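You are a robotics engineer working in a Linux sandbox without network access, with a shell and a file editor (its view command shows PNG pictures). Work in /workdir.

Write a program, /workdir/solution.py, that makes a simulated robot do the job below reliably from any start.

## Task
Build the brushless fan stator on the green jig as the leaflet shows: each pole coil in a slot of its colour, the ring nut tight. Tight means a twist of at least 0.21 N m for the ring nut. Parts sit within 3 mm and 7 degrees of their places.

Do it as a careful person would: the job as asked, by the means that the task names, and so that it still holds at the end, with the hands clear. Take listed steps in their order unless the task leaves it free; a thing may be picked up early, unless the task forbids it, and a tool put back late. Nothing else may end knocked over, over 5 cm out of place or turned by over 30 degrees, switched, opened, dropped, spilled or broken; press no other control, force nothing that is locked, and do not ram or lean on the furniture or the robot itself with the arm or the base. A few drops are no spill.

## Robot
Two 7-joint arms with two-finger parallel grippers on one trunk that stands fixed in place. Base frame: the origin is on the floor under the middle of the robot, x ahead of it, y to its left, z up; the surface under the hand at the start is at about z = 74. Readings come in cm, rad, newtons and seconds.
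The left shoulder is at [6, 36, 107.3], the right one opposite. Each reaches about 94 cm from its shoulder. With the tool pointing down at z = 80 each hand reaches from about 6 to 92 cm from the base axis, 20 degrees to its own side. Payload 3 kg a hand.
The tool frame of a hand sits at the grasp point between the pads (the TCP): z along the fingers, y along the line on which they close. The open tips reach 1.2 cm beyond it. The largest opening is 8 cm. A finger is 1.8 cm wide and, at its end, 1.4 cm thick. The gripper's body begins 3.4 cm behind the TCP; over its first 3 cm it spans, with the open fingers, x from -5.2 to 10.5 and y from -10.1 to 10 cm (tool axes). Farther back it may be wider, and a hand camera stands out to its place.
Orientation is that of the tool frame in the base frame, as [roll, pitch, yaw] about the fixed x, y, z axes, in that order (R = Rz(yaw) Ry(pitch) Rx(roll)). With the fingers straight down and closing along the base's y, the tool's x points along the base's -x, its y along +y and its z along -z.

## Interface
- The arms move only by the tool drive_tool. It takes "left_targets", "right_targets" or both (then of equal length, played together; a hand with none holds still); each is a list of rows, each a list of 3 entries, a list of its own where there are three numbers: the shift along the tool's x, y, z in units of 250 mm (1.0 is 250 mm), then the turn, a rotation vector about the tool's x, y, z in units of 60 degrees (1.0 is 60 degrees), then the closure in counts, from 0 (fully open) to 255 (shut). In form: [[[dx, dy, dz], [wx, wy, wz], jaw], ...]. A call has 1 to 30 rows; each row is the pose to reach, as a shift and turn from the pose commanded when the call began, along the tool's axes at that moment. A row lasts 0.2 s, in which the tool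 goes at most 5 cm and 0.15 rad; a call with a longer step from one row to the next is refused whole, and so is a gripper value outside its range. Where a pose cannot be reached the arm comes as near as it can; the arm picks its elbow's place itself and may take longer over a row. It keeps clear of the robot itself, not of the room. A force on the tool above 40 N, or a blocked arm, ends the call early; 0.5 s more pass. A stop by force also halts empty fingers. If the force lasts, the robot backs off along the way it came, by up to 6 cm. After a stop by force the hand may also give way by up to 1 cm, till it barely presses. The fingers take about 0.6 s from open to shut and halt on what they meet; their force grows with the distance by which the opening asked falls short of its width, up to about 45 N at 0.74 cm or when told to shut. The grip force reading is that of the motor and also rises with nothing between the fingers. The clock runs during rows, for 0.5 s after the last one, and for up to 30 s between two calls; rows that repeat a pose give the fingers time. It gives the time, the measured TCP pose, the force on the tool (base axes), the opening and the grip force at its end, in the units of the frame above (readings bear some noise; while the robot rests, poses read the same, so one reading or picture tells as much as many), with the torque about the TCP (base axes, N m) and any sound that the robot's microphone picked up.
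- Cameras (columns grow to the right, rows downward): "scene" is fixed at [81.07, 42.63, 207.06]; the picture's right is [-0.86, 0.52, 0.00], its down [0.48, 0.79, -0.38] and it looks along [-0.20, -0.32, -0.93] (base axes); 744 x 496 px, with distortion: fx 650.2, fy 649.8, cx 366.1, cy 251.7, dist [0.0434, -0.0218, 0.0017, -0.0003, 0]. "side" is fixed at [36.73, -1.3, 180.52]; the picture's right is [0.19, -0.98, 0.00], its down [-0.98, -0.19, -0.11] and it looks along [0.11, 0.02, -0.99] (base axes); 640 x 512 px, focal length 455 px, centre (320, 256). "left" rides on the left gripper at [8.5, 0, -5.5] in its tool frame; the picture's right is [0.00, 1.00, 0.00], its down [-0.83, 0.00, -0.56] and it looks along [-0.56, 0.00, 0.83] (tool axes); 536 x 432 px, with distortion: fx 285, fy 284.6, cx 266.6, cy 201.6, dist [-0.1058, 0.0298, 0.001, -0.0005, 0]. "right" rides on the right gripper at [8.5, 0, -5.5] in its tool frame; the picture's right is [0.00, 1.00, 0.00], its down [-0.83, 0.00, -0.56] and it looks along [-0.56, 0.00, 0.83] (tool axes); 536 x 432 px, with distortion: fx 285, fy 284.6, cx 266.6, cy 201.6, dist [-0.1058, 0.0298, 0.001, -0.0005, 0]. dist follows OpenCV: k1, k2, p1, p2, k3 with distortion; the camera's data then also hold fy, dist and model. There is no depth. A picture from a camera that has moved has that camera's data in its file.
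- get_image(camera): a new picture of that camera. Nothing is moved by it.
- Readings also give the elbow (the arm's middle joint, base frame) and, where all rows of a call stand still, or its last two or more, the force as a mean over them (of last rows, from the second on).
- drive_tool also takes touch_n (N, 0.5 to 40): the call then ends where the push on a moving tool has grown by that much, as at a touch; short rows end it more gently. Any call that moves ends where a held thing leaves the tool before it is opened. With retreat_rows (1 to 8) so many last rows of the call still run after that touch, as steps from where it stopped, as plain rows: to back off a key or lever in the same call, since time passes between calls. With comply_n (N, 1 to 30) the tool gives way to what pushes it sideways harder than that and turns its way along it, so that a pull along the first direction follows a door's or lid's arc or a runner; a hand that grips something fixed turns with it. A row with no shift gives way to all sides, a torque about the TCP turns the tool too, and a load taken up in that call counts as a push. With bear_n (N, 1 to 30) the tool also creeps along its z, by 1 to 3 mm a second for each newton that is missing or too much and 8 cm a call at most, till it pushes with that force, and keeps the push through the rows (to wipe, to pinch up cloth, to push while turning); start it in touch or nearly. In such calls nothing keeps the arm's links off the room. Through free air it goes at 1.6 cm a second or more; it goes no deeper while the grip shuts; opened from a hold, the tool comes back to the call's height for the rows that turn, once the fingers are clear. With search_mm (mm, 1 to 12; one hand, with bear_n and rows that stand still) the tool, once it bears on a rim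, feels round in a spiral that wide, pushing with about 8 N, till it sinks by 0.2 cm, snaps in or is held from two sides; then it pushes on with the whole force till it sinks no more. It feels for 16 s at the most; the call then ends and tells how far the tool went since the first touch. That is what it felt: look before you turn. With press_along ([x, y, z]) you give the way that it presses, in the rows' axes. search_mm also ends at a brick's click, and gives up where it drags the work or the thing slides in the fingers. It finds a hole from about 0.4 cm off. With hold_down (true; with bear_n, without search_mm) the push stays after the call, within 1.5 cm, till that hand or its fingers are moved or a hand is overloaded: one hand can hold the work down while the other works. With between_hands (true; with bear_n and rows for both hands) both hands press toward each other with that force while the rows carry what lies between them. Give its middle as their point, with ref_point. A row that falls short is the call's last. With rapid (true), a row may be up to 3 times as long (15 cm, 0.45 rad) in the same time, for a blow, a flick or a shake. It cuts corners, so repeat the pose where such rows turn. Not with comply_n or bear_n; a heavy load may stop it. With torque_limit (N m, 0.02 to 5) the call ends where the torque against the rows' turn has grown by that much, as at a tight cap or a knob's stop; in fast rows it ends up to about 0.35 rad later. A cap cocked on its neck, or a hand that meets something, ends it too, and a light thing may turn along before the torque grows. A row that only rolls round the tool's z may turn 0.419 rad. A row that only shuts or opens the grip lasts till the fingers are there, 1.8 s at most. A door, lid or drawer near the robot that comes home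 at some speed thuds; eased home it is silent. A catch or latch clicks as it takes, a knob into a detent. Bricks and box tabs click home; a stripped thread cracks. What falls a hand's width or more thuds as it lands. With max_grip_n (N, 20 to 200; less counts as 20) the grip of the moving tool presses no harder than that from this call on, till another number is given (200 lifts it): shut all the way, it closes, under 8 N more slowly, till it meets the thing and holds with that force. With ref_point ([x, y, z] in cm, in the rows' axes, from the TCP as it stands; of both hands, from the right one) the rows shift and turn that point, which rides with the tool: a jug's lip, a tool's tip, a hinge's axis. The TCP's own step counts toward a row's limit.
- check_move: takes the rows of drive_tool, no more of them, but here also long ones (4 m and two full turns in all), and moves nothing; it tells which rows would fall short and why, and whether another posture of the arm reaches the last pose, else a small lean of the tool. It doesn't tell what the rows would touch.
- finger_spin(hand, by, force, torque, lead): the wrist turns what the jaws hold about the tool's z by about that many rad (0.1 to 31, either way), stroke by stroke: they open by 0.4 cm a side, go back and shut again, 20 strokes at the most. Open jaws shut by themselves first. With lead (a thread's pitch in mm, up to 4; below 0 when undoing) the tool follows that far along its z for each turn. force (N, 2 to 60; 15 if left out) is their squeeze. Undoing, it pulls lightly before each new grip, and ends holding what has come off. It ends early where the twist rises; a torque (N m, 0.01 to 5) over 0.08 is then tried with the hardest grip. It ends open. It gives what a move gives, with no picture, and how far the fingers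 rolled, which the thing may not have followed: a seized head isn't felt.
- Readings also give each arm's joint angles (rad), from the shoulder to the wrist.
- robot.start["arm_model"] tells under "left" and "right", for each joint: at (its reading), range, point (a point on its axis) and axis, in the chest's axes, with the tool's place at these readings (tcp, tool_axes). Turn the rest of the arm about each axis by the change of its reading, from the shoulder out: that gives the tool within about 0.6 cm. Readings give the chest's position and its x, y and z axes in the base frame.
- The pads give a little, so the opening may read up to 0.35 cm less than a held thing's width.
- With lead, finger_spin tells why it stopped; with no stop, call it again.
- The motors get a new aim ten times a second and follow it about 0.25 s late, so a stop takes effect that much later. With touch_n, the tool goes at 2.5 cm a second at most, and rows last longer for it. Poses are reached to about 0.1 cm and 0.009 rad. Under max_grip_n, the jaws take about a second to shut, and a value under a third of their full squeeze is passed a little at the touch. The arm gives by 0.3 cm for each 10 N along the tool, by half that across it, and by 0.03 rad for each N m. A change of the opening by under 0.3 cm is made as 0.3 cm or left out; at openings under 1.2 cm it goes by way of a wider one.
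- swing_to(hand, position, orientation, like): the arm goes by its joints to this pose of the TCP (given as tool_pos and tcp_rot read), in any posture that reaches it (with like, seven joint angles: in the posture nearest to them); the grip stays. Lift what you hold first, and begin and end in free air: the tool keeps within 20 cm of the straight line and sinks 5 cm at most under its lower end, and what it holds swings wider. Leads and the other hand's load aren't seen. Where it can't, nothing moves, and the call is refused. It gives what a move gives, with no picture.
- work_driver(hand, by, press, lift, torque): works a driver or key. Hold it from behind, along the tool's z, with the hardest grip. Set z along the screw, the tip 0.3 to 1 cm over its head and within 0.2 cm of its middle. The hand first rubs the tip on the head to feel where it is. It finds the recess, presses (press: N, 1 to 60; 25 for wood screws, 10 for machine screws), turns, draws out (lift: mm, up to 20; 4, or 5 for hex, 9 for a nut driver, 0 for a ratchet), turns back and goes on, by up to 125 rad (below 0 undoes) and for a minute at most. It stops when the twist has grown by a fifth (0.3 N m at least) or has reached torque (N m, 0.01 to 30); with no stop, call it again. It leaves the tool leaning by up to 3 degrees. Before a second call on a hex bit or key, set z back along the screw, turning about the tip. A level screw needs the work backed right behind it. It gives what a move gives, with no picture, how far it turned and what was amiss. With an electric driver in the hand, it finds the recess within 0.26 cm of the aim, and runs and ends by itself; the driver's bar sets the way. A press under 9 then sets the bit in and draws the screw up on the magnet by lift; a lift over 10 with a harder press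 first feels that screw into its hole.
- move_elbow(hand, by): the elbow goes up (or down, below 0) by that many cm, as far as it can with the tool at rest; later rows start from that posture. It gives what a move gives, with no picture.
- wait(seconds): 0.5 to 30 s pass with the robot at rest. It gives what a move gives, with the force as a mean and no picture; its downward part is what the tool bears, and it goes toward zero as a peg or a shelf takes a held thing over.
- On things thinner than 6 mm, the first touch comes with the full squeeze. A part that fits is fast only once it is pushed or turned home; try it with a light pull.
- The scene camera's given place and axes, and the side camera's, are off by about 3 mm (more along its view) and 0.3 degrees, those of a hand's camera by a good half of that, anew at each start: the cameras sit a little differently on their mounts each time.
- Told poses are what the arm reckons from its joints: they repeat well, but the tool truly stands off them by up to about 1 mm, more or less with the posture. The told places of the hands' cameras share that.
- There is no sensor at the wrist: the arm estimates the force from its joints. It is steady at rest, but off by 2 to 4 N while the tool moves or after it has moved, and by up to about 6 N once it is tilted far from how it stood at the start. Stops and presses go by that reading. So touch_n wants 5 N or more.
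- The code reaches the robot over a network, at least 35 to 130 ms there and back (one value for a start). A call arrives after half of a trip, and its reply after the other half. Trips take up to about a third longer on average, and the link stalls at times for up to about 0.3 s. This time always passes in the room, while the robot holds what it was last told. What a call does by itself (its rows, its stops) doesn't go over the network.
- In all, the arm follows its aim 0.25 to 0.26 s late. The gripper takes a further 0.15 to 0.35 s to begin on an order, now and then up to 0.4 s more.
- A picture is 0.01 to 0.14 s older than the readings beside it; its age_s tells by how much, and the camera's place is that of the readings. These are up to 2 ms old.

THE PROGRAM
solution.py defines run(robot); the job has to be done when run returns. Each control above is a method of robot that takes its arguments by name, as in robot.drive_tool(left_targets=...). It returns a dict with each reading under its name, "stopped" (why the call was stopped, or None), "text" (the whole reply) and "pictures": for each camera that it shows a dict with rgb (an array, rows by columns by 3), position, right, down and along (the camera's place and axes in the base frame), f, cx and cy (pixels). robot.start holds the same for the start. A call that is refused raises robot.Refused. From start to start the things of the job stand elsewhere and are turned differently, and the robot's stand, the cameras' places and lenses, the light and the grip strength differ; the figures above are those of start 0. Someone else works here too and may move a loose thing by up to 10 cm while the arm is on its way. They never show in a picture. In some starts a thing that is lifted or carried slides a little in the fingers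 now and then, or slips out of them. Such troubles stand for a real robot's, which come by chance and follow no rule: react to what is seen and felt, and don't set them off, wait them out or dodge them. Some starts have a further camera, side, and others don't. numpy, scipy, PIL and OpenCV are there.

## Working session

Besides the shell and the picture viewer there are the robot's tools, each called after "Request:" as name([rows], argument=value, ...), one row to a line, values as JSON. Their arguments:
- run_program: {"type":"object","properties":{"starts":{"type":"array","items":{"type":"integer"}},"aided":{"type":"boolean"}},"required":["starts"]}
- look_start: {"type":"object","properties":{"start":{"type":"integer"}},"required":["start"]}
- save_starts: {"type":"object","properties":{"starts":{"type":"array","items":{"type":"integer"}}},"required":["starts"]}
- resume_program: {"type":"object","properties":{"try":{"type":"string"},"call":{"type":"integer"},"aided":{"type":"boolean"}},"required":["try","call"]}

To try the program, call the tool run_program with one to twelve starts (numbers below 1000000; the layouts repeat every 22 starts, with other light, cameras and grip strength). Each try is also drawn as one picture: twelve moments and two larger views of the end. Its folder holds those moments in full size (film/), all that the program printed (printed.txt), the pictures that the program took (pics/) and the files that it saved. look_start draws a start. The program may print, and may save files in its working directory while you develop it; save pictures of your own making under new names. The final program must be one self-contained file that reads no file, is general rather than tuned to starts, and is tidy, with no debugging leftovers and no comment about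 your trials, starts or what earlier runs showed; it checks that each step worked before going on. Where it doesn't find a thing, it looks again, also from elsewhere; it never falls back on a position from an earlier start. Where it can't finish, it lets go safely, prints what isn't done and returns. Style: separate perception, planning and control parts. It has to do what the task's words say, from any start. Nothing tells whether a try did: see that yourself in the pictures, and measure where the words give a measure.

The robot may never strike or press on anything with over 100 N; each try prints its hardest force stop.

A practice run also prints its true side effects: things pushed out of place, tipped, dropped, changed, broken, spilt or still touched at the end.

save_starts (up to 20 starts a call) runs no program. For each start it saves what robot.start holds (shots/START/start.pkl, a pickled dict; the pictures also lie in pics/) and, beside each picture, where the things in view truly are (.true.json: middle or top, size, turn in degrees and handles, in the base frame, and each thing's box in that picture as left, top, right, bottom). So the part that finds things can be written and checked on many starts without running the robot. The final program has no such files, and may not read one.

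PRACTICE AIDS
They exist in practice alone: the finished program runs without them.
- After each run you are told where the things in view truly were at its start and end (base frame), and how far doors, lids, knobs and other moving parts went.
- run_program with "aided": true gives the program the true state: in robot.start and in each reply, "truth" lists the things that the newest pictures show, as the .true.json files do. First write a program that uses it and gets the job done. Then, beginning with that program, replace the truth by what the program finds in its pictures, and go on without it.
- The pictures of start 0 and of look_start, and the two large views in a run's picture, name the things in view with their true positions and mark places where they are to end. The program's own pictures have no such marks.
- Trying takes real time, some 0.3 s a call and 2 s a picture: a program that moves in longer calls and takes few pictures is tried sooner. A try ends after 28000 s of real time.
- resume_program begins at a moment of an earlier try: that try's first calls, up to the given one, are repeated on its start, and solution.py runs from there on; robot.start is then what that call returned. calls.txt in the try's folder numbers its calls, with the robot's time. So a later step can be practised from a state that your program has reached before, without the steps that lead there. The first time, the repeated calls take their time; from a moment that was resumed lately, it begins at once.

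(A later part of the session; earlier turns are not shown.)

```bash
cd /workdir/my; cat src/80_job.py
```

```text
# ======================================================================================================================
# The job
# ======================================================================================================================

NUT_TORQUE = 0.32                       # N m, half as much again as counts as tight
NUT_GRIP = 0.85                         # the height of the TCP over the nut's middle
NUT_DRAG = 2 * DEG                      # by which the nut takes the board round with it as it gets tight
SLOT_PLAY = 0.2                         # by which a coil is drawn in against the hub
COIL_HOVER, COIL_ENTRY = 5.2, 1.75      # heights over the seat: for measuring, and just clear of the hub
SLOT_OFFSETS = [(0, 0), (0.08, 0), (0, 0.08), (0, -0.08), (-0.08, 0), (0.16, 0)]


class GiveUp(Exception):
    """The job can't be finished."""


class Builder:
    def __init__(self, robot):
        self.arms = {side: Arm(robot, side) for side in SIDES}
        self.arm = self.arms["right"]
        self.hubs = {}          # the hub's pose as each arm reckons it
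        self.scene = None
        self.load = None
        self.move = None        # the move under way
        self.aim = None         # the side and the pose that it is bound for

    # Moving about

    def obstacles(self):
        return self.scene.obstacles() if self.scene else with_margin(np.zeros((0, 3)), 0)

    def travel(self, goal):
        arm = self.arm
        way = route(arm.side, arm.pose, goal, self.obstacles(), arm.gap, self.load)
        if way is None:
            raise Setback("no free way for the hand")
        arm.follow(way, step=2.5 if self.load else 4.0)
        self.check_load()

    def park(self):
        parked = hand_pose((66, 52 * OUTWARD[self.arm.side], PARK_Z))
        if distance_between(self.arm.pose, parked) > 1:
            self.travel(parked)

    def sides(self):
        """Both sides, that of the working arm first."""
        return sorted(SIDES, key=lambda side: side != self.arm.side)

    def use(self, side):
        """One arm works at a time, while the other keeps out of its way."""
        if side != self.arm.side:
            self.park()
            self.arm = self.arms[side]
        if abs(self.arm.joints[0]) > 2.0:       # the shoulder has flipped over, which cuts the arm's reach
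            self.park()
            self.arm.untwist()

    def holds_load(self):
        return self.load is not None and self.arm.gap > self.load.gap - 0.7 * SQUEEZE

    def check_load(self):
        if self.load and not self.holds_load():
            raise Setback("it has slipped out")

    # Looking

    def look_from(self, pose):
        """A picture from a pose, or from as near to it as the arm gets."""
        with suppress(Setback):
            self.travel(lifted_free(self.obstacles(), pose, [self.arm.gap]))
        return self.arm.look()

    def overview(self, spots):
        """Pictures of the whole table, each arm taking those of its own side."""
        views = []
        for side in self.sides():
            self.use(side)
            views += [self.look_from(hand_pose((x, y * OUTWARD[side], PARK_Z))) for x, y in spots]
        return views

    def get_bearings(self):
        views = []
        for spots in ([(42, 22), (68, 22)], [(55, 38), (55, 8), (74, 12)]):
            views += self.overview(spots)
            hub = find_hub(views, WORK_AREA)
            if hub is not None:
                break
        else:
            raise GiveUp("the jig wasn't found")
        self.scene = Scene(views, hub)
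        for side in self.sides():
            self.use(side)
            self.calibrate_arm()
        if not self.hubs:
            raise GiveUp("the hub couldn't be measured")
        self.scene.hub = next(iter(self.hubs.values()))
        self.hubs = {side: self.hubs.get(side, self.scene.hub) for side in SIDES}

    def calibrate_arm(self):
        arm, hub, views = self.arm, self.scene.hub, []
        for height, roll in ((88.5, -100), (88.5, 0), (88.5, 100), (90, 50), (90, -50), (90, -140)):
            pose = viewpoint(arm.side, hub[:2, 3], height, MID_ROLL[arm.side] + roll * DEG)
            if pose is not None:
                views.append(self.look_from(pose))
            result = calibrate(views[-4:], hub) if len(views) >= 3 else None
            if result:
                arm.mount_error, self.hubs[arm.side] = result
                return

    def look_at(self, xy, height, roll=0.0):
        """A picture of a spot from above, taken with the working arm if that reaches; None if neither does."""
        for side in self.sides():
            pose = viewpoint(side, xy, height, roll)
            if pose is not None:
                self.use(side)
                return self.look_from(pose)
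        return None

    def look_around(self, kind, xy, height, roll=0.0):
        view = self.look_at(xy, height, roll)
        if view:
            self.scene.revise(view, xy, 0.9 * (height - TABLE_Z), kind)

    def look_on_jig(self, kind):
        rolls = MID_ROLL[self.arm.side] + np.array([-110, 0, 110]) * DEG
        views = [self.look_at(self.scene.hub[:2, 3], 91, roll) for roll in rolls]
        self.scene.revise_jig([view for view in views if view], kind)

    def look_all_over(self, kind):
        for view in self.overview([(42, 22), (68, 22)]):
            self.scene.revise(view, place(view.tool, Z)[:2], 40, kind)

    def search(self, kind, near):
        """Looks from more and more places, till all the parts of a kind that aren't fitted are known."""
        around_hub = place(self.scene.hub, 11 * np.array([X, Y, -X, -Y]))[:, :2]
        looks = [(self.look_around, near, 94), (self.look_around, near, 100, 90 * DEG), (self.look_on_jig,),
                 *((self.look_around, xy, 97) for xy in around_hub), (self.look_all_over,)]
        for look, *where in looks:
            if not self.scene.accounts_for(kind):
                look(kind, *where)

    # Handling

    def plan(self, kind):
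        """The part of this kind to take next and the move with it, or None. What lies on the jig comes first."""
        sides = self.sides()
        plans = [(part, plan_move(self.scene, part, sides)) for part in self.scene.candidates(kind)]
        return min([(part, move) for part, move in plans if move], default=None, key=lambda plan: (
            self.scene.doubt(plan[0]) > 0, not plan[0].perched, not plan[1].final, sides.index(plan[1].side)))

    def choose(self, kind):
        """Looks for the parts of a kind as far as is needed, and plans the next move with one of them."""
        parts = self.scene.candidates(kind)
        if not any(self.scene.doubt(part) < 0 for part in parts):
            self.search(kind, parts[0].position[:2] if parts else self.scene.hub[:2, 3])
        plan = self.plan(kind)
        for roll in (0, -70 * DEG, 70 * DEG):
            if plan is None:
                for part in self.scene.candidates(kind):
                    self.scene.forget(part)
                    self.scene.letdowns.append(part)
                    self.look_around(kind, part.position[:2], 91, roll)
                self.search(kind, self.scene.hub[:2, 3])
                plan = self.plan(kind)
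        if plan is None:
            raise GiveUp(f"no {kind.name} was found that the hand can take")
        return plan

    def approach(self, part, move):
        """Brings the hand over a part and looks again. Returns the part as now seen, or None if it isn't as thought."""
        self.use(move.side)
        arm, gap = self.arm, move.grip.width + APPROACH_ROOM
        self.travel(lifted_free(self.obstacles(), hover_pose(arm.side, part.pose @ move.grip.pose), (arm.gap, gap)))
        arm.open_to(gap)
        if part.perched:
            return part
        sightings = self.scene.revise(arm.look(), part.position[:2], 13, part.kind)
        self.scene.forget(part)
        if all(distance_between(seen.pose, part.pose) > 3 for seen in sightings):
            self.scene.letdowns.append(part)
        for seen in sightings:
            seen.pose = nearest_alike(seen.kind, seen.pose, part.pose)
            if distance_between(seen.pose, part.pose) < 1.0 and angle_between(seen.pose, part.pose) < 10 * DEG:
                pick = seen.pose @ move.grip.pose
                room = room_from_above(self.scene.obstacles(but=seen), pick, gap)
                if room > -0.25 and posture(arm.side, pick).spare > 0.1:
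                    return seen
        self.scene.mishaps.append(self.aim)
        self.search(part.kind, part.position[:2])
        return None

    def close_on(self, pick):
        """Comes down to a grip and shuts the fingers, unless they meet something on the way."""
        self.travel(raised(pick, 3.2))
        if self.arm.feel(pick, step=0.5) and self.arm.pose[2, 3] > pick[2, 3] + 0.3:
            raise Setback("the fingers met something on the way down")
        self.arm.shut()

    def grasp(self, part, grip):
        arm, pick = self.arm, part.pose @ grip.pose
        self.close_on(pick)
        if abs(arm.gap - grip.width) > 0.45:
            raise Setback("the fingers didn't get hold of it")
        self.scene.forget(part)
        along_pads = place(inverse(arm.pose), pick[:3, 3]) * (1, 0, 1)
        self.load = Load(part.kind, shift(*along_pads) @ inverse(grip.pose), arm.gap)

    def let_go(self, room, rise):
        self.arm.open_to(min(self.arm.gap + room, FULL_GAP))
        self.load = None
        self.arm.follow([raised(self.arm.pose, rise)], step=2.0)

    def set_down(self, goal):
        kind, tool = self.load.kind, goal @ inverse(self.load.pose)
        self.travel(raised(tool, 1.5))
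        self.arm.feel(raised(tool, -0.4), step=0.3)
        self.check_load()
        self.let_go(APPROACH_ROOM, 4.0)
        if tilt_of(goal) < 10 * DEG:
            self.scene.loose.append(Sighting(kind, settled(kind, goal), tool[:3, 3], 0.0, SURE_QUALITY + 0.1, 1.0))
        else:
            self.search(kind, goal[:2, 3])

    def put_away(self):
        """Puts the held part on a free spot or, for want of one, on what lies below it."""
        arm = self.arm
        arm.follow([raised(arm.pose, 1.0)], step=0.5)
        goal = spare_place(self.scene, arm.side, arm.pose, self.load)
        if goal is not None:
            self.set_down(goal)
        else:
            arm.feel(at_height(arm.pose, TABLE_Z + 1.5))
            self.let_go(APPROACH_ROOM, 4.0)

    # Fitting

    def own(self, seat):
        """A seat as the working arm reckons it."""
        return self.hubs[self.arm.side] @ inverse(self.scene.hub) @ seat

    def measure_load(self):
        view = self.arm.look()
        self.load.pose = measure_hold(view, self.load.kind, self.load.pose)
        return view

    def look_at_stator(self):
        return self.arm.look().past(self.scene.jig_solids()[2:])

    def slide_home(self, target):
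        """Lowers a coil, going on from wherever the slot has pushed the hand. Returns whether it is seated."""
        arm, aim = self.arm, raised(target, -0.4)
        for _ in range(5):
            before = arm.pose[2, 3]
            arm.feel(aim, step=0.2)
            self.check_load()
            if arm.pose[2, 3] < target[2, 3] + 0.2 or arm.pose[2, 3] > before - 0.08:
                break
            aim = moved_to(aim, (*arm.pose[:2, 3], aim[2, 3]))
        return arm.pose[2, 3] < target[2, 3] + 0.2

    def fit_coil(self, seat):
        arm, hub, in_hub = self.arm, self.hubs[self.arm.side], inverse(self.scene.hub) @ seat
        for offset in SLOT_OFFSETS:
            self.travel(raised(hub @ in_hub @ inverse(self.load.pose), COIL_HOVER))
            seen = measure_hub(self.measure_load(), hub)
            if seen is not None and distance_between(seen, hub) < 0.3:
                hub = moved_to(hub, (*seen[:2, 3], HUB_TOP))
            target = seating_pose(hub @ in_hub @ shift(*offset), self.load)
            if room_from_above(self.obstacles(), target, arm.gap) < -0.3:
                raise Setback("it has slid too far in the fingers")
            arm.follow([raised(target, COIL_ENTRY)], step=1.5)
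            arm.trim(raised(target, COIL_ENTRY))
            if self.slide_home(target):
                arm.feel(shift(*(-SLOT_PLAY * seat[:3, 0] + 0.05 * Z)) @ arm.pose, step=0.05)
                self.let_go(RELEASE_ROOM, 90 - arm.pose[2, 3])
                return
            arm.follow([at_height(arm.pose, target[2, 3] + COIL_ENTRY + 0.5)], step=0.5)
        raise Setback("it doesn't enter its slot")

    def fit_ring(self, seat):
        arm, kind, seat = self.arm, self.load.kind, self.own(seat)
        entry = SHAFT_TOP + 1.2 - kind.seat_z
        self.travel(raised(seat @ inverse(self.load.pose), entry + 0.5))
        self.measure_load()
        target = seating_pose(seat @ turn(Z * NUT_DRAG) if kind is BOARD else seat, self.load)
        arm.follow([raised(target, entry)], step=1.5)
        arm.trim(raised(target, entry))
        end = lowest_release(raised(target, -0.3))
        arm.feel(end, step=0.2 if kind is NUT else 0.4)
        for _ in range(2):
            if self.holds_load() and arm.pose[2, 3] > end[2, 3] + 0.5:
                arm.feel_round()
        self.check_load()
        if arm.pose[2, 3] > end[2, 3] + 0.6:
            raise Setback("it doesn't go down the shaft")
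        self.let_go(APPROACH_ROOM, 91 - arm.pose[2, 3])

    def feels_seated(self, kind, move):
        """Takes hold at the seat, to feel whether a part is there, and presses it down."""
        arm, room = self.arm, RELEASE_ROOM if kind.is_coil else APPROACH_ROOM
        arm.open_to(kind.width + room)
        self.close_on(lowest_release(self.own(move.goal) @ move.grip.pose))
        there = abs(arm.gap - kind.width) < 0.35
        if there:
            arm.feel(lowest_release(raised(arm.pose, -0.8)), step=0.2)
        self.let_go(room, 91 - arm.pose[2, 3])
        return there

    def confirm(self, kind, move, feel=True):
        """Books a part as fitted if it is seen on its seat or, where the picture leaves doubt, felt there."""
        seated = looks_seated(self.look_at_stator(), kind, self.own(move.goal))
        seated = seated or (feel and self.feels_seated(kind, move))
        if seated:
            self.scene.fitted.append((kind, move.goal))
        return seated

    def screw_down(self, height, back_off):
        """Turns the nut from a height on its thread; returns whether the twist rose, and its height then."""
        arm, hub = self.arm, self.hubs[self.arm.side]
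        arm.open_to(NUT.width + APPROACH_ROOM)
        self.close_on(moved_to(arm.pose, (*hub[:2, 3], height + NUT_GRIP)))
        if abs(arm.gap - NUT.width) > 0.45:
            raise Setback("the fingers didn't get hold of the nut")
        if back_off:
            arm.spin(-np.pi, NUT_TORQUE)
            arm.shut()
        arm.feel(raised(arm.pose, -0.3), step=0.1)
        twisted = False
        for _ in range(6):
            if not twisted and arm.pose[2, 3] > TIGHT_NUT_Z + NUT_GRIP - 0.4:
                twisted = arm.spin(25, NUT_TORQUE)
        return twisted, arm.pose[2, 3] - NUT_GRIP

    def tighten(self):
        """The nut is tight once the twist has risen to the torque with the nut at the foot of its thread."""
        arm, twisted, height = self.arm, False, NUT.seat_z
        for _ in range(4):
            try:
                twisted, height = self.screw_down(height, back_off=twisted)
            except Setback as setback:
                print(f"Setback in tightening: {setback}")
                twisted = False
            self.let_go(APPROACH_ROOM, 91 - arm.pose[2, 3])
            height = measure_nut(self.look_at_stator(), self.hubs[arm.side]) or height
            if twisted and height < TIGHT_NUT_Z + 0.4:
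                return
        raise GiveUp("the ring nut couldn't be tightened")

    # The order of the work

    def advance(self, kind):
        """Takes a part one move further: to its seat, or to a spot from which it can be fitted."""
        part, move = self.choose(kind)
        self.aim = move.side, part.pose @ move.grip.pose
        part, self.move = self.approach(part, move), move
        if part is None:
            return
        self.grasp(part, move.grip)
        self.aim = move.side, move.goal @ move.grip.pose
        if move.final:
            (self.fit_coil if kind.is_coil else self.fit_ring)(move.goal)
            if not self.confirm(kind, move):
                raise Setback("it isn't on its seat")
        else:
            self.set_down(move.goal)

    def recover(self, kind):
        """Gets the hand empty and free, and finds the part again. It may have dropped onto its seat."""
        arm, move, spot = self.arm, self.move, self.arm.pose[:2, 3]
        self.move = None
        if self.holds_load():
            self.put_away()
            return
        with suppress(Setback):
            self.let_go(APPROACH_ROOM, 1.0)
        self.look_around(kind, spot, 92)
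        if move and move.final:
            near_seat = np.linalg.norm(spot - move.goal[:2, 3]) < 1.5
            if self.confirm(kind, move, feel=near_seat and not self.scene.accounts_for(kind)):
                return
        self.search(kind, spot)

    def install(self, kind):
        missing, step, self.move = self.scene.missing(kind), self.advance, None
        for _ in range(24):
            try:
                step(kind)
                step = self.advance
            except Setback as setback:
                print(f"Setback with the {kind.name}: {setback}")
                if self.aim and (self.load is None or self.holds_load()):       # a slip is no fault of the pose
                    self.scene.mishaps.append(self.aim)
                step, self.aim = self.recover, None
            if self.scene.missing(kind) < missing:
                return
        raise GiveUp(f"the {kind.name} couldn't be fitted")

    def build(self):
        self.get_bearings()
        for kind in LEAFLET_ORDER:
            self.install(kind)
        self.tighten()

    def stand_down(self):
        """Lets go safely and takes the hand clear of the work."""
        try:
            if self.holds_load():
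                self.put_away()
            elif self.arm.pose[2, 3] < TRAVEL_Z:
                self.let_go(RELEASE_ROOM, 1.0)
            self.park()
        except Setback as setback:
            print(f"The {self.arm.side} hand couldn't be taken clear: {setback}")


def run(robot):
    builder = Builder(robot)
    try:
        builder.build()
        print("The stator is built and its ring nut is tight.")
    except (GiveUp, Setback) as reason:
        left = LEAFLET_ORDER[len(builder.scene.fitted) if builder.scene else 0:]
        steps = [f"fit the {kind.name}" for kind in left] + ["tighten the ring nut"]
        print(f"Stopped: {reason}. Not done: {', '.join(steps)}.")
    builder.stand_down()
```

```bash
cd /workdir/my; cat src/60_plan.py
```

```text
CARRY_Z, TRAVEL_Z, PARK_Z = 81.0, 89.0, 106.0
APPROACH_ROOM, RELEASE_ROOM = 1.4, 0.45         # how much wider than the part the fingers stand
COIL_SEAT = shift(4.02, 0, COILS[0].seat_z - HUB_TOP)       # in the frame of a slot
MAX_LEAN, MAX_DROP = 82 * DEG, 2.6
DOVETAIL_FOOT = np.array([-1.6, 0, -0.7])


def box_clearance(obstacles, pose, boxes):
    local = (obstacles[:, :3] - pose[:3, 3]) @ pose[:3, :3]
    near = np.all((local > boxes[:, 0].min(axis=0) - 3) & (local < boxes[:, 1].max(axis=0) + 3), axis=1)
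    outside = np.maximum(boxes[:, None, 0] - local[near], local[near] - boxes[:, None, 1]).max(axis=2)
    return (outside - obstacles[near, 3]).min(initial=2.0)


def lowest_point(tool, gap):
    """The height of the hand's lowest corner, for one pose or for an array of them."""
    return tool[..., 2, 3] + (hand_boxes(gap) * tool[..., 2:3, None, :3]).min(axis=-2).sum(axis=-1).min(axis=-1)


def clearance(obstacles, tool, gap, load=None):
    """The room that is left around the hand and around its load."""
    room = box_clearance(obstacles, tool, hand_boxes(gap)) if lowest_point(tool, gap) > TABLE_Z + 0.25 else -1.0
    if load:
        room = min(room, box_clearance(obstacles, tool @ load.pose, load.kind.shape.bounds[None]))
    return room


def room_from_above(obstacles, tool, gap):
    """The least room on the way straight down to a pose."""
    obstacles = obstacles[np.abs(obstacles[:, :2] - tool[:2, 3]).max(axis=1) < 30]
    room = np.inf
    for height in (0, 0.8, 1.6, 2.5, 3.5, 5, 7, 10):
        room = min(room, clearance(obstacles, raised(tool, height), gap))
        if room < -0.2:
            break
    return room


def route(side, start, goal, obstacles, gap, load=None):
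    """Waypoints up, across and down, as low as is safe; None where there is no way."""
    if distance_between(start, at_height(goal, start[2, 3])) < 1.2 and angle_between(start, goal) < 11 * DEG:
        return [at_height(goal, max(start[2, 3], goal[2, 3])), goal]
    spare = min(0.1, posture(side, start).spare - 0.1)
    for z in np.arange(CARRY_Z if load else TRAVEL_Z, PARK_Z + 2, 1.5):
        way = [at_height(start, max(z, start[2, 3])), at_height(goal, max(z, goal[2, 3])), goal]
        across = [way[0]] + glide(side, way[0], way[1], 1.0, 0.1)
        if all(clearance(obstacles, pose, gap, load) > 0.3 and posture(side, pose).spare > spare for pose in across):
            return way
    return None


@dataclass(eq=False)
class Load:
    kind: Kind
    pose: np.ndarray        # in the tool's frame
    gap: float


@dataclass(eq=False)
class Grip:
    pose: np.ndarray        # of the tool, in the part's frame
    width: float
    flaw: float = 0.0       # a cost for being less than square, flat and central


@dataclass(eq=False)
class Move:
    """An arm takes a part with a grip and brings it to a goal: its place in the stator, or a spot on the table."""
    side: str
    grip: Grip
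    goal: np.ndarray
    final: bool
    cost: float


def effort(scene, side, tool):
    """The strain of a pose, and more for each time that something went wrong there."""
    mishaps = sum(side == their_side and distance_between(tool, pose) < 3 and angle_between(tool, pose) < 0.3
                  for their_side, pose in scene.mishaps)
    return strain(side, tool) + (1.5 * mishaps if mishaps < 3 else np.inf)


def fitting_grips(kind):
    """The grips with which a part can be fitted. A coil's dovetail has to point at the camera."""
    if not kind.is_coil:
        return [Grip(hand_pose((0, 0, 1.0), yaw), kind.width) for yaw in np.arange(24) * 15 * DEG]
    return [Grip(shift(0.35 + 0.8 * min(pitch, 0), 0, 0.9 + 2 * abs(pitch)) @ turn(Y * pitch) @ HAND_DOWN, kind.width)
            for pitch in np.array([0, 4, -4, 7, -7, 10, -10]) * DEG]


def pinch(kind, pose):
    """The grip that results as the fingers shut on a part from a pose in its frame; None unless it is sound.

    Both pads have to meet the part well inside their rims, and nearly opposite each other.
    """
    points = place(inverse(pose), kind.shape.skin)
    off_pad = np.maximum(np.abs(points[:, 0]) - 0.9, np.abs(points[:, 2] - 0.25) - 0.95)
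    inside = points[off_pad < -0.3]
    if len(inside) == 0:
        return None
    near = points[off_pad < 0.2, 1]
    low, high = near.min(), near.max()
    if inside[:, 1].min() > low + 0.15 or inside[:, 1].max() < high - 0.15 or not 1.2 < high - low < 6.4:
        return None
    on_pad = points[off_pad < 0]
    patches = [on_pad[depth < depth.min() + 0.1][:, ::2] for depth in (on_pad[:, 1], -on_pad[:, 1])]
    apart = np.maximum(*(a.min(axis=0) - b.max(axis=0) for a, b in (patches, patches[::-1])))
    slant = np.linalg.norm(np.maximum(apart, 0)) / (high - low)
    if slant > 0.25:
        return None
    flatness = sum(ramp(np.linalg.det(np.cov(patch.T, bias=True)), 0, 0.002) for patch in patches)
    contact = np.vstack(patches).mean(axis=0)
    lever = np.linalg.norm(contact - place(inverse(pose), kind.shape.balance)[::2])
    off_centre = max(0, np.abs(contact - (0, 0.25)).max() - 0.45)
    flaw = 6 * slant + 0.7 * (2 - flatness) + 0.6 * lever + 8 * off_centre
    return Grip(pose @ shift(y=(low + high) / 2), high - low, flaw)


def grips_on(part, yaws, rolls):
    """Sound grips on a part as it lies. The yaws count from the level line about which it would be righted."""
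    kind, floor = part.kind, place(part.pose, part.kind.shape.corners)[:, 2].min()
    first_yaw = np.arctan2(*part.pose[1::-1, 2]) if np.sin(tilt_of(part.pose)) > 0.15 else yaw_of(part.pose)
    for yaw, roll, pitch in itertools.product(yaws, rolls, range(-55, 56, 5)):
        hand = turn(Z * (first_yaw + yaw * DEG)) @ turn(X * roll * DEG) @ turn(Y * pitch * DEG) @ HAND_DOWN
        hand = moved_to(hand, place(part.pose, kind.shape.balance))
        for aside, back in itertools.product((0, 0.5, -0.5), (0.2, 0.7, 1.2, 1.7)):
            tool = hand @ shift(aside, 0, -back)
            lift = max(0, floor + 0.35 - lowest_point(tool, 5.0))
            grip = pinch(kind, inverse(part.pose) @ raised(tool, lift)) if lift < 0.6 else None
            if grip:
                yield grip


def passes_over(kind, pose, grip):
    """Whether the fingers get down to a grip and shut on it without meeting the rest of the part."""
    points = with_margin(place(pose, kind.shape.points), 0.1)
    steps = [(0, 0.5)] + [(height, APPROACH_ROOM) for height in (0, 0.8, 1.6, 2.4)]
    return all(clearance(points, raised(pose @ grip.pose, height), grip.width + room) > 0 for height, room in steps)


def seats(kind, hub, fitted):
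    """The poses in which a part may end."""
    if not kind.is_coil:
        turns = np.arange(0, 2 * np.pi, kind.period or 30 * DEG)
        return [at_height(hub, kind.seat_z) @ turn(Z * yaw) for yaw in turns]
    poses = [hub @ turn(Z * slot * 60 * DEG) @ COIL_SEAT for slot in range(6) if SLOT_COLOURS[slot] == kind.signature]
    return [pose for pose in poses if all(distance_between(pose, taken) > 2 for _, taken in fitted)]


def lowest_release(tool):
    """Over the shaft the hand's body has to stay above its tip; a ring drops the rest of the way."""
    return at_height(tool, max(tool[2, 3], SHAFT_TOP - 3.4 + 0.15))


def fitting_move(scene, part, sides, obstacles):
    """The easiest way to take a part straight to its place, or None."""
    if tilt_of(part.pose) > 10 * DEG:
        return None
    options = []
    for side, grip in itertools.product(sides, fitting_grips(part.kind)):
        pick = part.pose @ grip.pose
        pick_cost = effort(scene, side, pick) + 0.3 * sides.index(side)
        for seat in seats(part.kind, scene.hub, scene.fitted) if np.isfinite(pick_cost) else ():
            cost = pick_cost + effort(scene, side, seat @ grip.pose) + 0.1 * angle_between(pick, seat @ grip.pose)
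            if np.isfinite(cost):
                options.append(Move(side, grip, seat, True, cost))
    rooms = {}
    for wanted_room, move in itertools.product((0.6, 0.0), sorted(options, key=lambda move: move.cost)):
        if move.grip not in rooms:
            rooms[move.grip] = room_from_above(obstacles, part.pose @ move.grip.pose, move.grip.width + APPROACH_ROOM)
        if rooms[move.grip] > wanted_room and (
                not part.kind.is_coil or room_from_above(obstacles, move.goal @ move.grip.pose, move.grip.width) > -0.1):
            return move
    return None


def free_spots(scene, obstacles, near, count=8):
    """Spots of bare table with much room around them, handy to the hub and to a given place."""
    xy = WORK_AREA.xy[::8, ::8].reshape(-1, 2)
    from_hub, reach = np.linalg.norm(xy - scene.hub[:2, 3], axis=1), from_shoulder(xy)
    xy = xy[(from_hub > 13) & (from_hub < 32) & (reach < 74) & (reach > 42)]
    room = cKDTree(obstacles[:, :2]).query(xy)[0]
    cost = 0.05 * np.linalg.norm(xy - near[:2], axis=1) - 0.5 * np.minimum(room, 9)
    spots = []
    for index in np.argsort(cost):
        if room[index] > 5 and all(np.linalg.norm(xy[index] - spot) > 7 for spot in spots):
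            spots.append(xy[index])
    return spots[:count]


def ends_upright(kind, pose):
    return kind.shape.resting_tilt(pose) < 8 * DEG


def righted(kind, pose, grip):
    """A held part over the origin, swung about the line between the pads till it can be let go: cost and pose.

    Where the hand can't get low enough at the lean that this takes, the part is let go a little above the table.
    """
    swings = np.tile(np.eye(4), (63, 1, 1))
    swings[:, :3, :3] = Rotation.from_rotvec(np.outer(np.arange(-31, 32) * 4 * DEG, grip.pose[:3, 1])).as_matrix()
    poses = moved_to(pose, (0, 0, 0)) @ swings
    poses[:, 2, 3] = TABLE_Z - (poses[:, 2, :3] @ kind.shape.corners.T).min(axis=1)
    tools = poses @ grip.pose
    tilt, lean = np.arccos(np.clip([poses[:, 2, 2], -tools[:, 2, 2]], -1, 1))
    too_low = TABLE_Z + 0.3 - lowest_point(tools, grip.width + APPROACH_ROOM)
    drop = np.where(too_low > 0, too_low + 0.5, 0)
    rest, upright = kind.shape.resting_tilt(poses), ends_upright(kind, poses)
    cost = 3 * ~upright + 4 * rest + 3.5 * np.abs(tilt - rest) + drop
    cost[(lean > MAX_LEAN) | (drop > MAX_DROP * upright)] = np.inf
    best = np.argmin(cost + 2 * lean)
    return cost[best], raised(poses[best], drop[best])


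def set_down_options(scene, side, grip, pose, spots):
    """The cost and pose of each way to bring a part from the origin to a free spot."""
    for (rank, spot), yaw in itertools.product(enumerate(spots), np.arange(-6, 6) * 30 * DEG):
        goal = shift(*spot) @ turn(Z * yaw) @ pose
        cost = 0.3 * rank + 0.1 * abs(yaw) + effort(scene, side, goal @ grip.pose)
        if np.isfinite(cost):
            yield cost, goal


def staging_move(scene, part, picks, sides, obstacles):
    """The easiest way to put a part down where it can be taken for fitting, or else to get it nearer to upright."""
    spots = free_spots(scene, obstacles, part.position)
    options = [replace(pick, goal=goal, cost=pick.cost + cost)
               for pick in picks for cost, goal in set_down_options(scene, pick.side, pick.grip, pick.goal, spots)]
    best = None
    for move in sorted(options, key=lambda move: move.cost):
        if best and move.cost > best.cost - 0.8:
            break
        if room_from_above(obstacles, move.goal @ move.grip.pose, move.grip.width + APPROACH_ROOM) < 0.5:
            continue
        if not ends_upright(part.kind, move.goal):
            return best or move
        then = fitting_move(scene, replace(part, pose=settled(part.kind, move.goal)), sides, obstacles)
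        if then and (best is None or move.cost + then.cost < best.cost):
            best = replace(move, cost=move.cost + then.cost)
    return best


def settled(kind, pose):
    """How a part comes to lie once it is let go on the table."""
    if not ends_upright(kind, pose):
        return pose
    return kind.resting(-Z, yaw_of(turn_onto(pose[:3, 2], Z) @ pose), pose[:2, 3])


def ways_to_take(scene, part, grips, obstacles, least_room, count=8):
    """The best few ways to take a part as it lies; each has the part's righted pose as its goal."""
    reachable = []
    for grip in grips:
        cost, side = min((effort(scene, side, part.pose @ grip.pose), side) for side in SIDES)
        goal_cost, goal = righted(part.kind, part.pose, grip) if np.isfinite(cost) else (np.inf, None)
        if np.isfinite(goal_cost):
            reachable.append(Move(side, grip, goal, False, cost + grip.flaw + goal_cost))
    picks = []
    for move in sorted(reachable, key=lambda move: move.cost):
        if len(picks) == count and move.cost > picks[-1].cost:
            break
        room = room_from_above(obstacles, part.pose @ move.grip.pose, move.grip.width + APPROACH_ROOM)
        if room > least_room and all(passes_over(part.kind, pose, move.grip) for pose in (part.pose, move.goal)):
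            move.cost += 1.5 * max(0, 1 - room) + 3 * max(0, 0.3 - room)
            picks = sorted(picks + [move], key=lambda move: move.cost)[:count]
    return picks


def plan_move(scene, part, sides):
    """What to do next with a part, or None; sides lists the arms, the one to prefer first."""
    obstacles = scene.obstacles(but=part)
    move = fitting_move(scene, part, sides, obstacles)
    if move is None:
        grips = grips_on(part, range(0, 360, 90), [0])
        move = staging_move(scene, part, ways_to_take(scene, part, grips, obstacles, 0), sides, obstacles)
    if move is None or part.kind.shape.resting_tilt(move.goal) > max(8 * DEG, tilt_of(part.pose) - 60 * DEG):
        grips = grips_on(part, range(0, 360, 10), [0, 6, -6, 12, -12])
        move = staging_move(scene, part, ways_to_take(scene, part, grips, obstacles, -0.2), sides, obstacles)
    return move


def spare_place(scene, side, tool, load):
    """A pose on the table for a part that can't be fitted as it is held, or None."""
    obstacles, grip = scene.obstacles(), Grip(inverse(load.pose), load.gap)
    cost, pose = righted(load.kind, tool @ load.pose, grip)
    spots = free_spots(scene, obstacles, tool[:3, 3]) if np.isfinite(cost) else []
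    for _, goal in sorted(set_down_options(scene, side, grip, pose, spots), key=lambda option: option[0]):
        if room_from_above(obstacles, goal @ grip.pose, load.gap + APPROACH_ROOM) > 0.3:
            return goal
    return None


def seating_pose(seat, load):
    """The tool's pose that puts its load on a seat. A tip too small to be measured well isn't made up for."""
    tool = seat @ inverse(load.pose)
    if np.linalg.norm(lean_of(tool)) < 2.5 * DEG:
        tool = turn(-lean_of(tool)) @ tool
    leading = DOVETAIL_FOOT if load.kind.is_coil else -0.7 * Z
    return shift(*(place(seat, leading) - place(tool @ load.pose, leading))) @ tool


def nearest_alike(kind, pose, reference):
    """Of the poses in which a part looks the same, the nearest to a given one."""
    if kind is SPACER and pose[:3, 2] @ reference[:3, 2] < 0:
        pose = pose @ turn(X * np.pi)
    twist = yaw_of(inverse(reference) @ pose)
    return pose @ turn(Z * ((wrapped(twist, kind.period) if kind.period else 0) - twist))


def lifted_free(obstacles, pose, gaps):
    """A pose raised as far as it takes for the hand to have room, with each of these openings."""
    while pose[2, 3] < PARK_Z and min(room_from_above(obstacles, pose, gap) for gap in gaps) < 0.3:
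        pose = raised(pose, 1)
    return pose


def hover_pose(side, pick):
    """Drawn back along the fingers from a grip, so that the camera sees the part, but not out of reach."""
    pose = pick @ shift(z=-10)
    inward = unit(SHOULDER[side][:2] - pick[:2, 3])
    return shift(*inward * max(0, 1 - posture(side, pose).spare)) @ pose


def viewpoint(side, xy, height, roll=0.0):
    """A pose from which the camera looks down on a spot, drawn back where the arm is too short; None if too far."""
    outward = np.r_[unit(xy - SHOULDER[side][:2]), 0]
    for back in np.arange(0, 18, 1.0):
        pose = hand_pose(np.r_[xy, height] - back * outward, bearing(side, xy) + roll)
        if posture(side, pose).spare > 2.0 and np.isfinite(strain(side, pose)):
            return pose
    return None
```

```bash
cd /workdir/my; cat src/40_scene.py src/70_arm.py src/50_reach.py
```

```text
WORK_AREA = Grid((30, -66), (122, 58))
SURE_QUALITY = 0.56


class Scene:
    """What is known of the table: the hub, the things to keep clear of, the loose parts and the fitted ones."""

    def __init__(self, views, hub):
        self.hub = hub
        self.fitted = []        # kind and pose
        self.mishaps = []       # side and tool pose
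        self.letdowns = []      # sightings that led to nothing
        self.survey(views)

    def survey(self, views):
        self.table = TableMap(views, WORK_AREA)
        self.loose = weed(sighting for view in views for sighting in self.standing_parts(view, WORK_AREA, KINDS))
        self.leaflets, self.clutter = self.leaflet_points(), self.clutter_points()

    def spots_on_table(self, view, grid, kind):
        solids = self.jig_solids(shaft=1.5) + self.fitted_solids()
        return [xy for xy in likely_spots(view, kind, grid) if from_shoulder(xy) < 93 and not self.table.on_leaflet(xy)
                and not hidden(solids, np.array([[*xy, TABLE_Z + kind.signature_height]]), view.eye)]

    def standing_parts(self, view, grid, kinds):
        found = [examine(view, kind, xy, kind.rests[:1]) for kind in kinds
                 for xy in self.spots_on_table(view, grid, kind) if self.table.in_the_open(xy, kind.radius)]
        return [sighting for sighting in found if sighting.credible]

    def lying_parts(self, view, grid, kind):
        """The parts of a kind in whatever pose. Where one is thought to lie, the picture is looked into in any case."""
        spots = self.spots_on_table(view, grid, kind)[:6]
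        spots += [part.position[:2] for part in self.candidates(kind) if view.shows(part.position[None])[0]
                  and not part.perched and all(np.linalg.norm(part.position[:2] - xy) > 0.8 for xy in spots)]
        found = [examine_fallen(view, kind, xy, np.linalg.norm(xy - self.hub[:2, 3]) < JIG_RADIUS + kind.radius + 1.5)
                 for xy in spots]
        return [sighting for sighting in found if sighting.credible]

    def revise(self, view, xy, radius, wanted):
        """Takes in what a new picture shows of the table around a spot. The wanted kind may have fallen over."""
        def gone(part):
            shape = part.kind.shape
            return (np.abs(part.position[:2] - xy).max() < radius - 2 and not part.perched
                    and unhidden.shows(place(part.pose, shape.corners)).all()
                    and not judge(view, part.kind, best_placing(view, shape, [part.pose], 0.6)[0]).credible)

        unhidden = view.past(self.jig_solids() + self.fitted_solids())
        grid = Grid(xy - radius, xy + radius)
        fresh = weed(self.lying_parts(view, grid, wanted) + self.standing_parts(view, grid, KINDS))
        self.loose = fresh + [old for old in self.loose if not gone(old) and all(
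            distance_between(old.pose, new.pose) > 2.5 for new in fresh)]
        return [sighting for sighting in fresh if sighting.kind is wanted]

    def revise_jig(self, views, wanted):
        """Takes in whether a part has come down on the jig or the stator, from pictures of them from several sides."""
        hub, found = self.hub[:2, 3], []
        unhidden = [view.past(self.jig_solids() + self.fitted_solids()) for view in views]
        stack_top = max([HUB_TOP] + [pose[2, 3] + kind.shape.bounds[1, 2] for kind, pose in self.fitted])
        for view, floor in itertools.product(unhidden, np.linspace(JIG_TOP, stack_top, 3 if stack_top > 82 else 2)):
            spots = likely_spots(view, wanted, Grid(hub - 11, hub + 11), floor)
            for xy in spots[np.linalg.norm(spots - hub, axis=1) < JIG_RADIUS + 1.5][:3]:
                seen = examine(view, wanted, xy, wanted.rests + wanted.leans, PERCHED, floor)
                found.append(cross_check(unhidden, seen))
        found = [one for one in found if one.perched and one.credible]
        self.loose = [part for part in self.loose if not part.perched] + weed(found)[:1]

    def missing(self, kind):
        return LEAFLET_ORDER.count(kind) - sum(fitted is kind for fitted, _ in self.fitted)

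    def candidates(self, kind):
        """The best sightings of a kind, no more of them than are still to be fitted."""
        return sorted((part for part in self.loose if part.kind is kind), key=self.doubt)[:self.missing(kind)]

    def doubt(self, part):
        """Below zero for a sure sighting. Far from the jig lie the things of other jobs, which may look alike."""
        far = max(0, distance_between(part.pose, self.hub) - 35)
        letdowns = sum(old.kind is part.kind and distance_between(old.pose, part.pose) < 3 for old in self.letdowns)
        return SURE_QUALITY - part.quality + 0.01 * far + 0.3 * (self.clutter_under(part) > 1) + 0.15 * letdowns

    def clutter_under(self, part):
        return np.sum(np.linalg.norm(self.clutter[:, :2] - part.position[:2], axis=1) < 1.5)

    def accounts_for(self, kind):
        return sum(self.doubt(part) < 0 for part in self.candidates(kind)) == self.missing(kind)

    def forget(self, part):
        self.loose = [other for other in self.loose if other is not part]

    def jig_solids(self, shaft=0.75):
        steps = [(JIG_RADIUS, JIG_TOP), (2.95, HUB_TOP), (shaft, SHAFT_TOP)]
        return [Prism("any", circle(radius, 16), TABLE_Z, top, at_height(self.hub, 0)) for radius, top in steps]

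    def fitted_solids(self):
        return [block(*kind.shape.bounds, pose) for kind, pose in self.fitted if kind.is_coil]

    def jig_points(self):
        rings = [(JIG_RADIUS, JIG_TOP), (JIG_RADIUS, JIG_TOP - 1.6), (4.7, JIG_TOP), (2.95, HUB_TOP), (1.8, HUB_TOP)]
        points = [(*xy, z) for radius, z in rings for xy in circle(radius, 48)]
        points += [(*xy, z) for z in np.linspace(HUB_TOP, SHAFT_TOP, 9) for xy in circle(0.62, 8)]
        points += [(x, y, TABLE_Z + 0.7) for x in (-0.9, 0, 0.9) for y in (-8.1, -7.2, 7.2, 8.1)]       # its two ears
        return with_margin(place(at_height(self.hub, 0), np.array(points)), 0.3)

    def leaflet_points(self):
        """A leaflet leans back on a prop, so it has a face and two flanks."""
        feet = np.array([(self.table.leaflet_foot(y), y, TABLE_Z) for y in np.arange(-85, 85, 1.25)])
        ends = feet[(np.abs(np.gradient(feet[:, 0])) > 2) & (feet[:, 0] < 100)]
        lines = [(feet, LEAFLET_TOP)] + [(ends, corner) for corner in np.linspace(LEAFLET_HEEL, LEAFLET_TOP, 12)]
        return with_margin(np.vstack([foot + share * to for foot, to in lines for share in np.linspace(0, 1, 21)]), 1.0)

    def clutter_points(self):
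        """Whatever else covers the table is taken to be a low heap."""
        xy = WORK_AREA.xy[::4, ::4]
        covered = (self.table.bare[::4, ::4] == 0) & (xy[..., 0] < self.table.leaflet_foot(xy[..., 1]) - 1)
        known = [(self.hub[:2, 3], 10.5)] + [(part.position[:2], part.kind.radius + 3) for part in self.loose]
        for middle, radius in known:
            covered &= np.linalg.norm(xy - middle, axis=-1) > radius
        height = np.minimum(0.5 + ndimage.distance_transform_edt(covered), 4.2)
        return with_margin(np.dstack([xy, TABLE_Z + height])[covered], 0.0)

    def obstacles(self, but=None):
        """Points on everything in the hand's way but one part, each with the distance to keep from it."""
        clutter = self.clutter
        if but and but.quality > SURE_QUALITY and self.clutter_under(but) > 4:      # it lies on a thing that so is flat
            clutter = clutter[np.linalg.norm(clutter[:, :2] - but.position[:2], axis=1) > 14]
        loose = [with_margin(place(part.pose, part.kind.shape.points), 0.35) for part in self.loose if part is not but]
        fitted = [with_margin(place(pose, kind.shape.points), 0.0) for kind, pose in self.fitted]
        return np.vstack([self.leaflets, clutter, self.jig_points()] + loose + fitted)


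def with_margin(points, margin):
    return np.column_stack([points, np.full(len(points), margin)])


# ======================================================================================================================
# Control
# ======================================================================================================================

class Setback(Exception):
    """A step didn't work; the caller looks at how things stand and tries again."""


SQUEEZE = 0.45          # by how much the opening asked for falls short of a held part's width


def jaw_for(gap):
    return int(np.clip(round(255 * (1 - gap / FULL_GAP)), 0, 255))


class Arm:
    """Moves one arm through poses. Every call starts from the measured pose, so errors don't add up."""

    MAX_ROWS, MAX_TURN = 28, 2.6

    def __init__(self, robot, side):
        self.robot, self.side = robot, side
        self.jaw = 0
        self.mount_error, self.table_colour = np.zeros(3), None
        self.read(robot.start)
        self.easy_joints = self.joints

    def read(self, reply):
        self.pose = shift(*reply[f"{self.side}_tool_pos"])
        self.pose[:3, :3] = Rotation.from_euler("xyz", reply[f"{self.side}_tcp_rot"]).as_matrix()
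        self.gap = reply[f"{self.side}_finger_gap"]
        self.joints = list(reply[f"{self.side}_joint angles"])

    def order(self, control, **arguments):
        """Calls one of the robot's controls; returns why it stopped early, or None."""
        try:
            reply = control(**arguments)
        except self.robot.Refused as refusal:
            raise Setback(f"the robot refused: {refusal}") from None
        self.read(reply)
        return reply["stopped"]

    def rows(self, poses):
        return [[(place(inverse(self.pose), pose[:3, 3]) / 25).tolist(),
                 (rotation_between(self.pose, pose) / (60 * DEG)).tolist(), self.jaw] for pose in poses]

    def drive(self, poses, **options):
        """Runs through the poses in as few calls as may be; returns why the robot stopped early, or None."""
        poses = list(poses)
        while poses:
            count = len(list(itertools.takewhile(lambda pose: angle_between(self.pose, pose) < self.MAX_TURN,
                                                 poses[:self.MAX_ROWS])))
            if distance_between(self.pose, poses[0]) > 4.95 or angle_between(self.pose, poses[0]) > 0.149:
                return "the arm fell short"
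            stopped = self.order(self.robot.drive_tool, **{f"{self.side}_targets": self.rows(poses[:count])}, **options)
            if stopped:
                return stopped
            poses = poses[count:]
        return None

    def follow(self, waypoints, step=4.0, settle=2):
        """Goes through free air along straight lines, and checks that the hand got there."""
        for way in (waypoints, waypoints[-1:]):
            poses = [self.pose]
            for waypoint in way:
                poses += glide(self.side, poses[-1], waypoint, step)
            stopped = self.drive(poses[1:] + poses[-1:] * settle)
            miss = max(distance_between(self.pose, poses[-1]), 15 * angle_between(self.pose, poses[-1]))
            if stopped or miss > 2:
                break
            if miss < 0.6:
                return
        raise Setback(stopped or f"the {self.side} arm fell short")

    def trim(self, target, within=0.025):
        """Takes out what is left of the last move's error."""
        for _ in range(3):
            if distance_between(self.pose, target) < within and angle_between(self.pose, target) < 0.006:
                break
            self.follow([target])

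    def feel(self, target, step=0.4):
        """Goes slowly toward the target and stops at a touch; returns whether there was one."""
        stopped = self.drive(glide(self.side, self.pose, target, step), touch_n=6)
        if stopped and "force on the tool changed" not in stopped:
            raise Setback(stopped)
        return bool(stopped)

    def feel_round(self):
        """From a touch on a rim, circles under a light push till what is held sinks in."""
        self.drive([self.pose] * 2, bear_n=8, search_mm=4)

    def untwist(self):
        """Swings the joints back to a posture like that of the start; the hand ends where it is."""
        orientation = Rotation.from_matrix(self.pose[:3, :3]).as_euler("xyz").tolist()
        self.order(self.robot.swing_to, hand=self.side, position=self.pose[:3, 3].tolist(), orientation=orientation,
                   like=self.easy_joints)

    def open_to(self, gap):
        self.jaw = jaw_for(gap)
        self.drive([self.pose] * 2)

    def shut(self):
        """Shuts the fingers on what is between them, then eases them to a squeeze that suits a small part."""
        self.jaw = 255
        self.drive([self.pose])
        self.jaw = jaw_for(self.gap - SQUEEZE)

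    def spin(self, by, torque):
        """Turns what the fingers hold along the thread; returns whether the twist rose to the torque."""
        lead = THREAD_PITCH_MM * float(np.sign(by))
        stopped = self.order(self.robot.finger_spin, hand=self.side, by=by, torque=torque, lead=lead)
        self.jaw = jaw_for(self.gap)
        return "rose to the torque" in (stopped or "")

    def look(self):
        picture = self.robot.get_image(camera=self.side)["pictures"][self.side]
        if self.table_colour is None:
            self.table_colour = table_colour(picture)
        return View(picture, self.gap, self.mount_error, self.table_colour)

# ======================================================================================================================
# Planning
# ======================================================================================================================

SHOULDER = {"left": np.array([6.0, 36.0, 107.3]), "right": np.array([6.0, -36.0, 107.3])}
OUTWARD = {"left": 1, "right": -1}
MID_ROLL = {"left": -45 * DEG, "right": 45 * DEG}
UPPER_ARM, FOREARM, FOREARM_KINK, WRIST_OFFSET, HAND_LENGTH = 32.66, 39.28, 12.1 * DEG, 8.8, 20.7
HAND_DOWN = frame(-X, Y, -Z)


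def hand_pose(position, yaw=0.0):
    """Fingers straight down; the camera looks toward the yaw."""
    return shift(*position) @ turn(Z * yaw) @ HAND_DOWN


def from_shoulder(xy):
    """The level distance of a spot, or of each in an array, from the nearer shoulder."""
    return np.min([np.linalg.norm(xy - SHOULDER[side][:2], axis=-1) for side in SIDES], axis=0)


def bearing(side, position):
    away = position[:2] - SHOULDER[side][:2]
    return np.arctan2(away[1], away[0])


class Posture(NamedTuple):
    spare: float            # the reach that is left
    roll: float             # of the hand, from the middle of its range
    bend: float             # of the wrist
    twist: float            # of the forearm


def posture(side, tool):
    """How an arm stands for a pose, with its elbow up."""
    fingers = tool[:3, 2]
    flange = tool[:3, 3] - HAND_LENGTH * fingers - SHOULDER[side]
    forearm = unit(flange)
    for _ in range(3):
        ahead = forearm + 0.1 * unit(flange)
        outward = unit(ahead - (ahead @ fingers) * fingers)
        wrist = flange - WRIST_OFFSET * outward
        span = np.linalg.norm(wrist)
        dip = FOREARM_KINK + np.arccos(min(1, (span ** 2 + FOREARM ** 2 - UPPER_ARM ** 2) / (2 * span * FOREARM)))
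        line = wrist / span
        forearm = line * np.cos(dip) - unit(Z - line[2] * line) * np.sin(dip)
    roll = np.arctan2(-outward @ tool[:3, 1], -outward @ tool[:3, 0])
    level = np.linalg.det([outward, fingers, (-wrist[1], wrist[0], 0)]) / np.hypot(*wrist[:2])
    return Posture(UPPER_ARM + FOREARM - span, wrapped(roll - MID_ROLL[side]),
                   np.arctan2(forearm @ outward, forearm @ fingers), np.arccos(np.clip(level, -1, 1)))


def strain(side, tool):
    """A cost for how awkward a pose is for an arm; infinite where it is out of reach or in the other arm's way."""
    spare, roll, bend, twist = posture(side, tool)
    lean = np.arccos(np.clip(-tool[2, 2], -1, 1))
    across = -OUTWARD[side] * (tool[1, 3] - HAND_LENGTH * tool[1, 2])
    if (spare < 0.2 or abs(roll) > 160 * DEG or bend < min(lean, 20 * DEG) or across > 26
            or twist > min(90 * DEG, 195 * DEG - 2 * lean)):
        return np.inf
    return 1 / spare + ramp(abs(roll), 110 * DEG, 160 * DEG) * 1.25 + 0.2 * abs(roll) + 2 * lean + 0.4 * twist ** 2


def lean_of(tool):
    """The turn that takes the fingers from straight down to where they point, as a rotation vector."""
    return rotation_between(np.eye(4), turn_onto(-Z, tool[:3, 2]))


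def hand_yaw(tool):
    return yaw_of(turn(-lean_of(tool)) @ tool @ HAND_DOWN)


def glide(side, start, end, step, step_angle=0.13):
    """Poses along the straight line to the end, rolling the way round that the wrist has room for."""
    way_round = (posture(side, end).roll - posture(side, start).roll
                 + bearing(side, end[:3, 3]) - bearing(side, start[:3, 3]))
    yaw, lean = hand_yaw(start), lean_of(start)
    yaw_change = way_round + wrapped(hand_yaw(end) - yaw - way_round)
    lean_change = lean_of(end) - lean
    sweep = abs(yaw_change) + np.linalg.norm(lean_change)
    count = int(np.ceil(max(distance_between(start, end) / step, sweep / step_angle, 1)))
    return [moved_to(turn(lean + part * lean_change) @ turn(Z * (yaw + part * yaw_change)) @ HAND_DOWN,
                     start[:3, 3] + part * (end[:3, 3] - start[:3, 3])) for part in np.arange(1, count + 1) / count]


def raised(pose, by):
    return shift(z=by) @ pose


def at_height(pose, z):
    return raised(pose, z - pose[2, 3])
```

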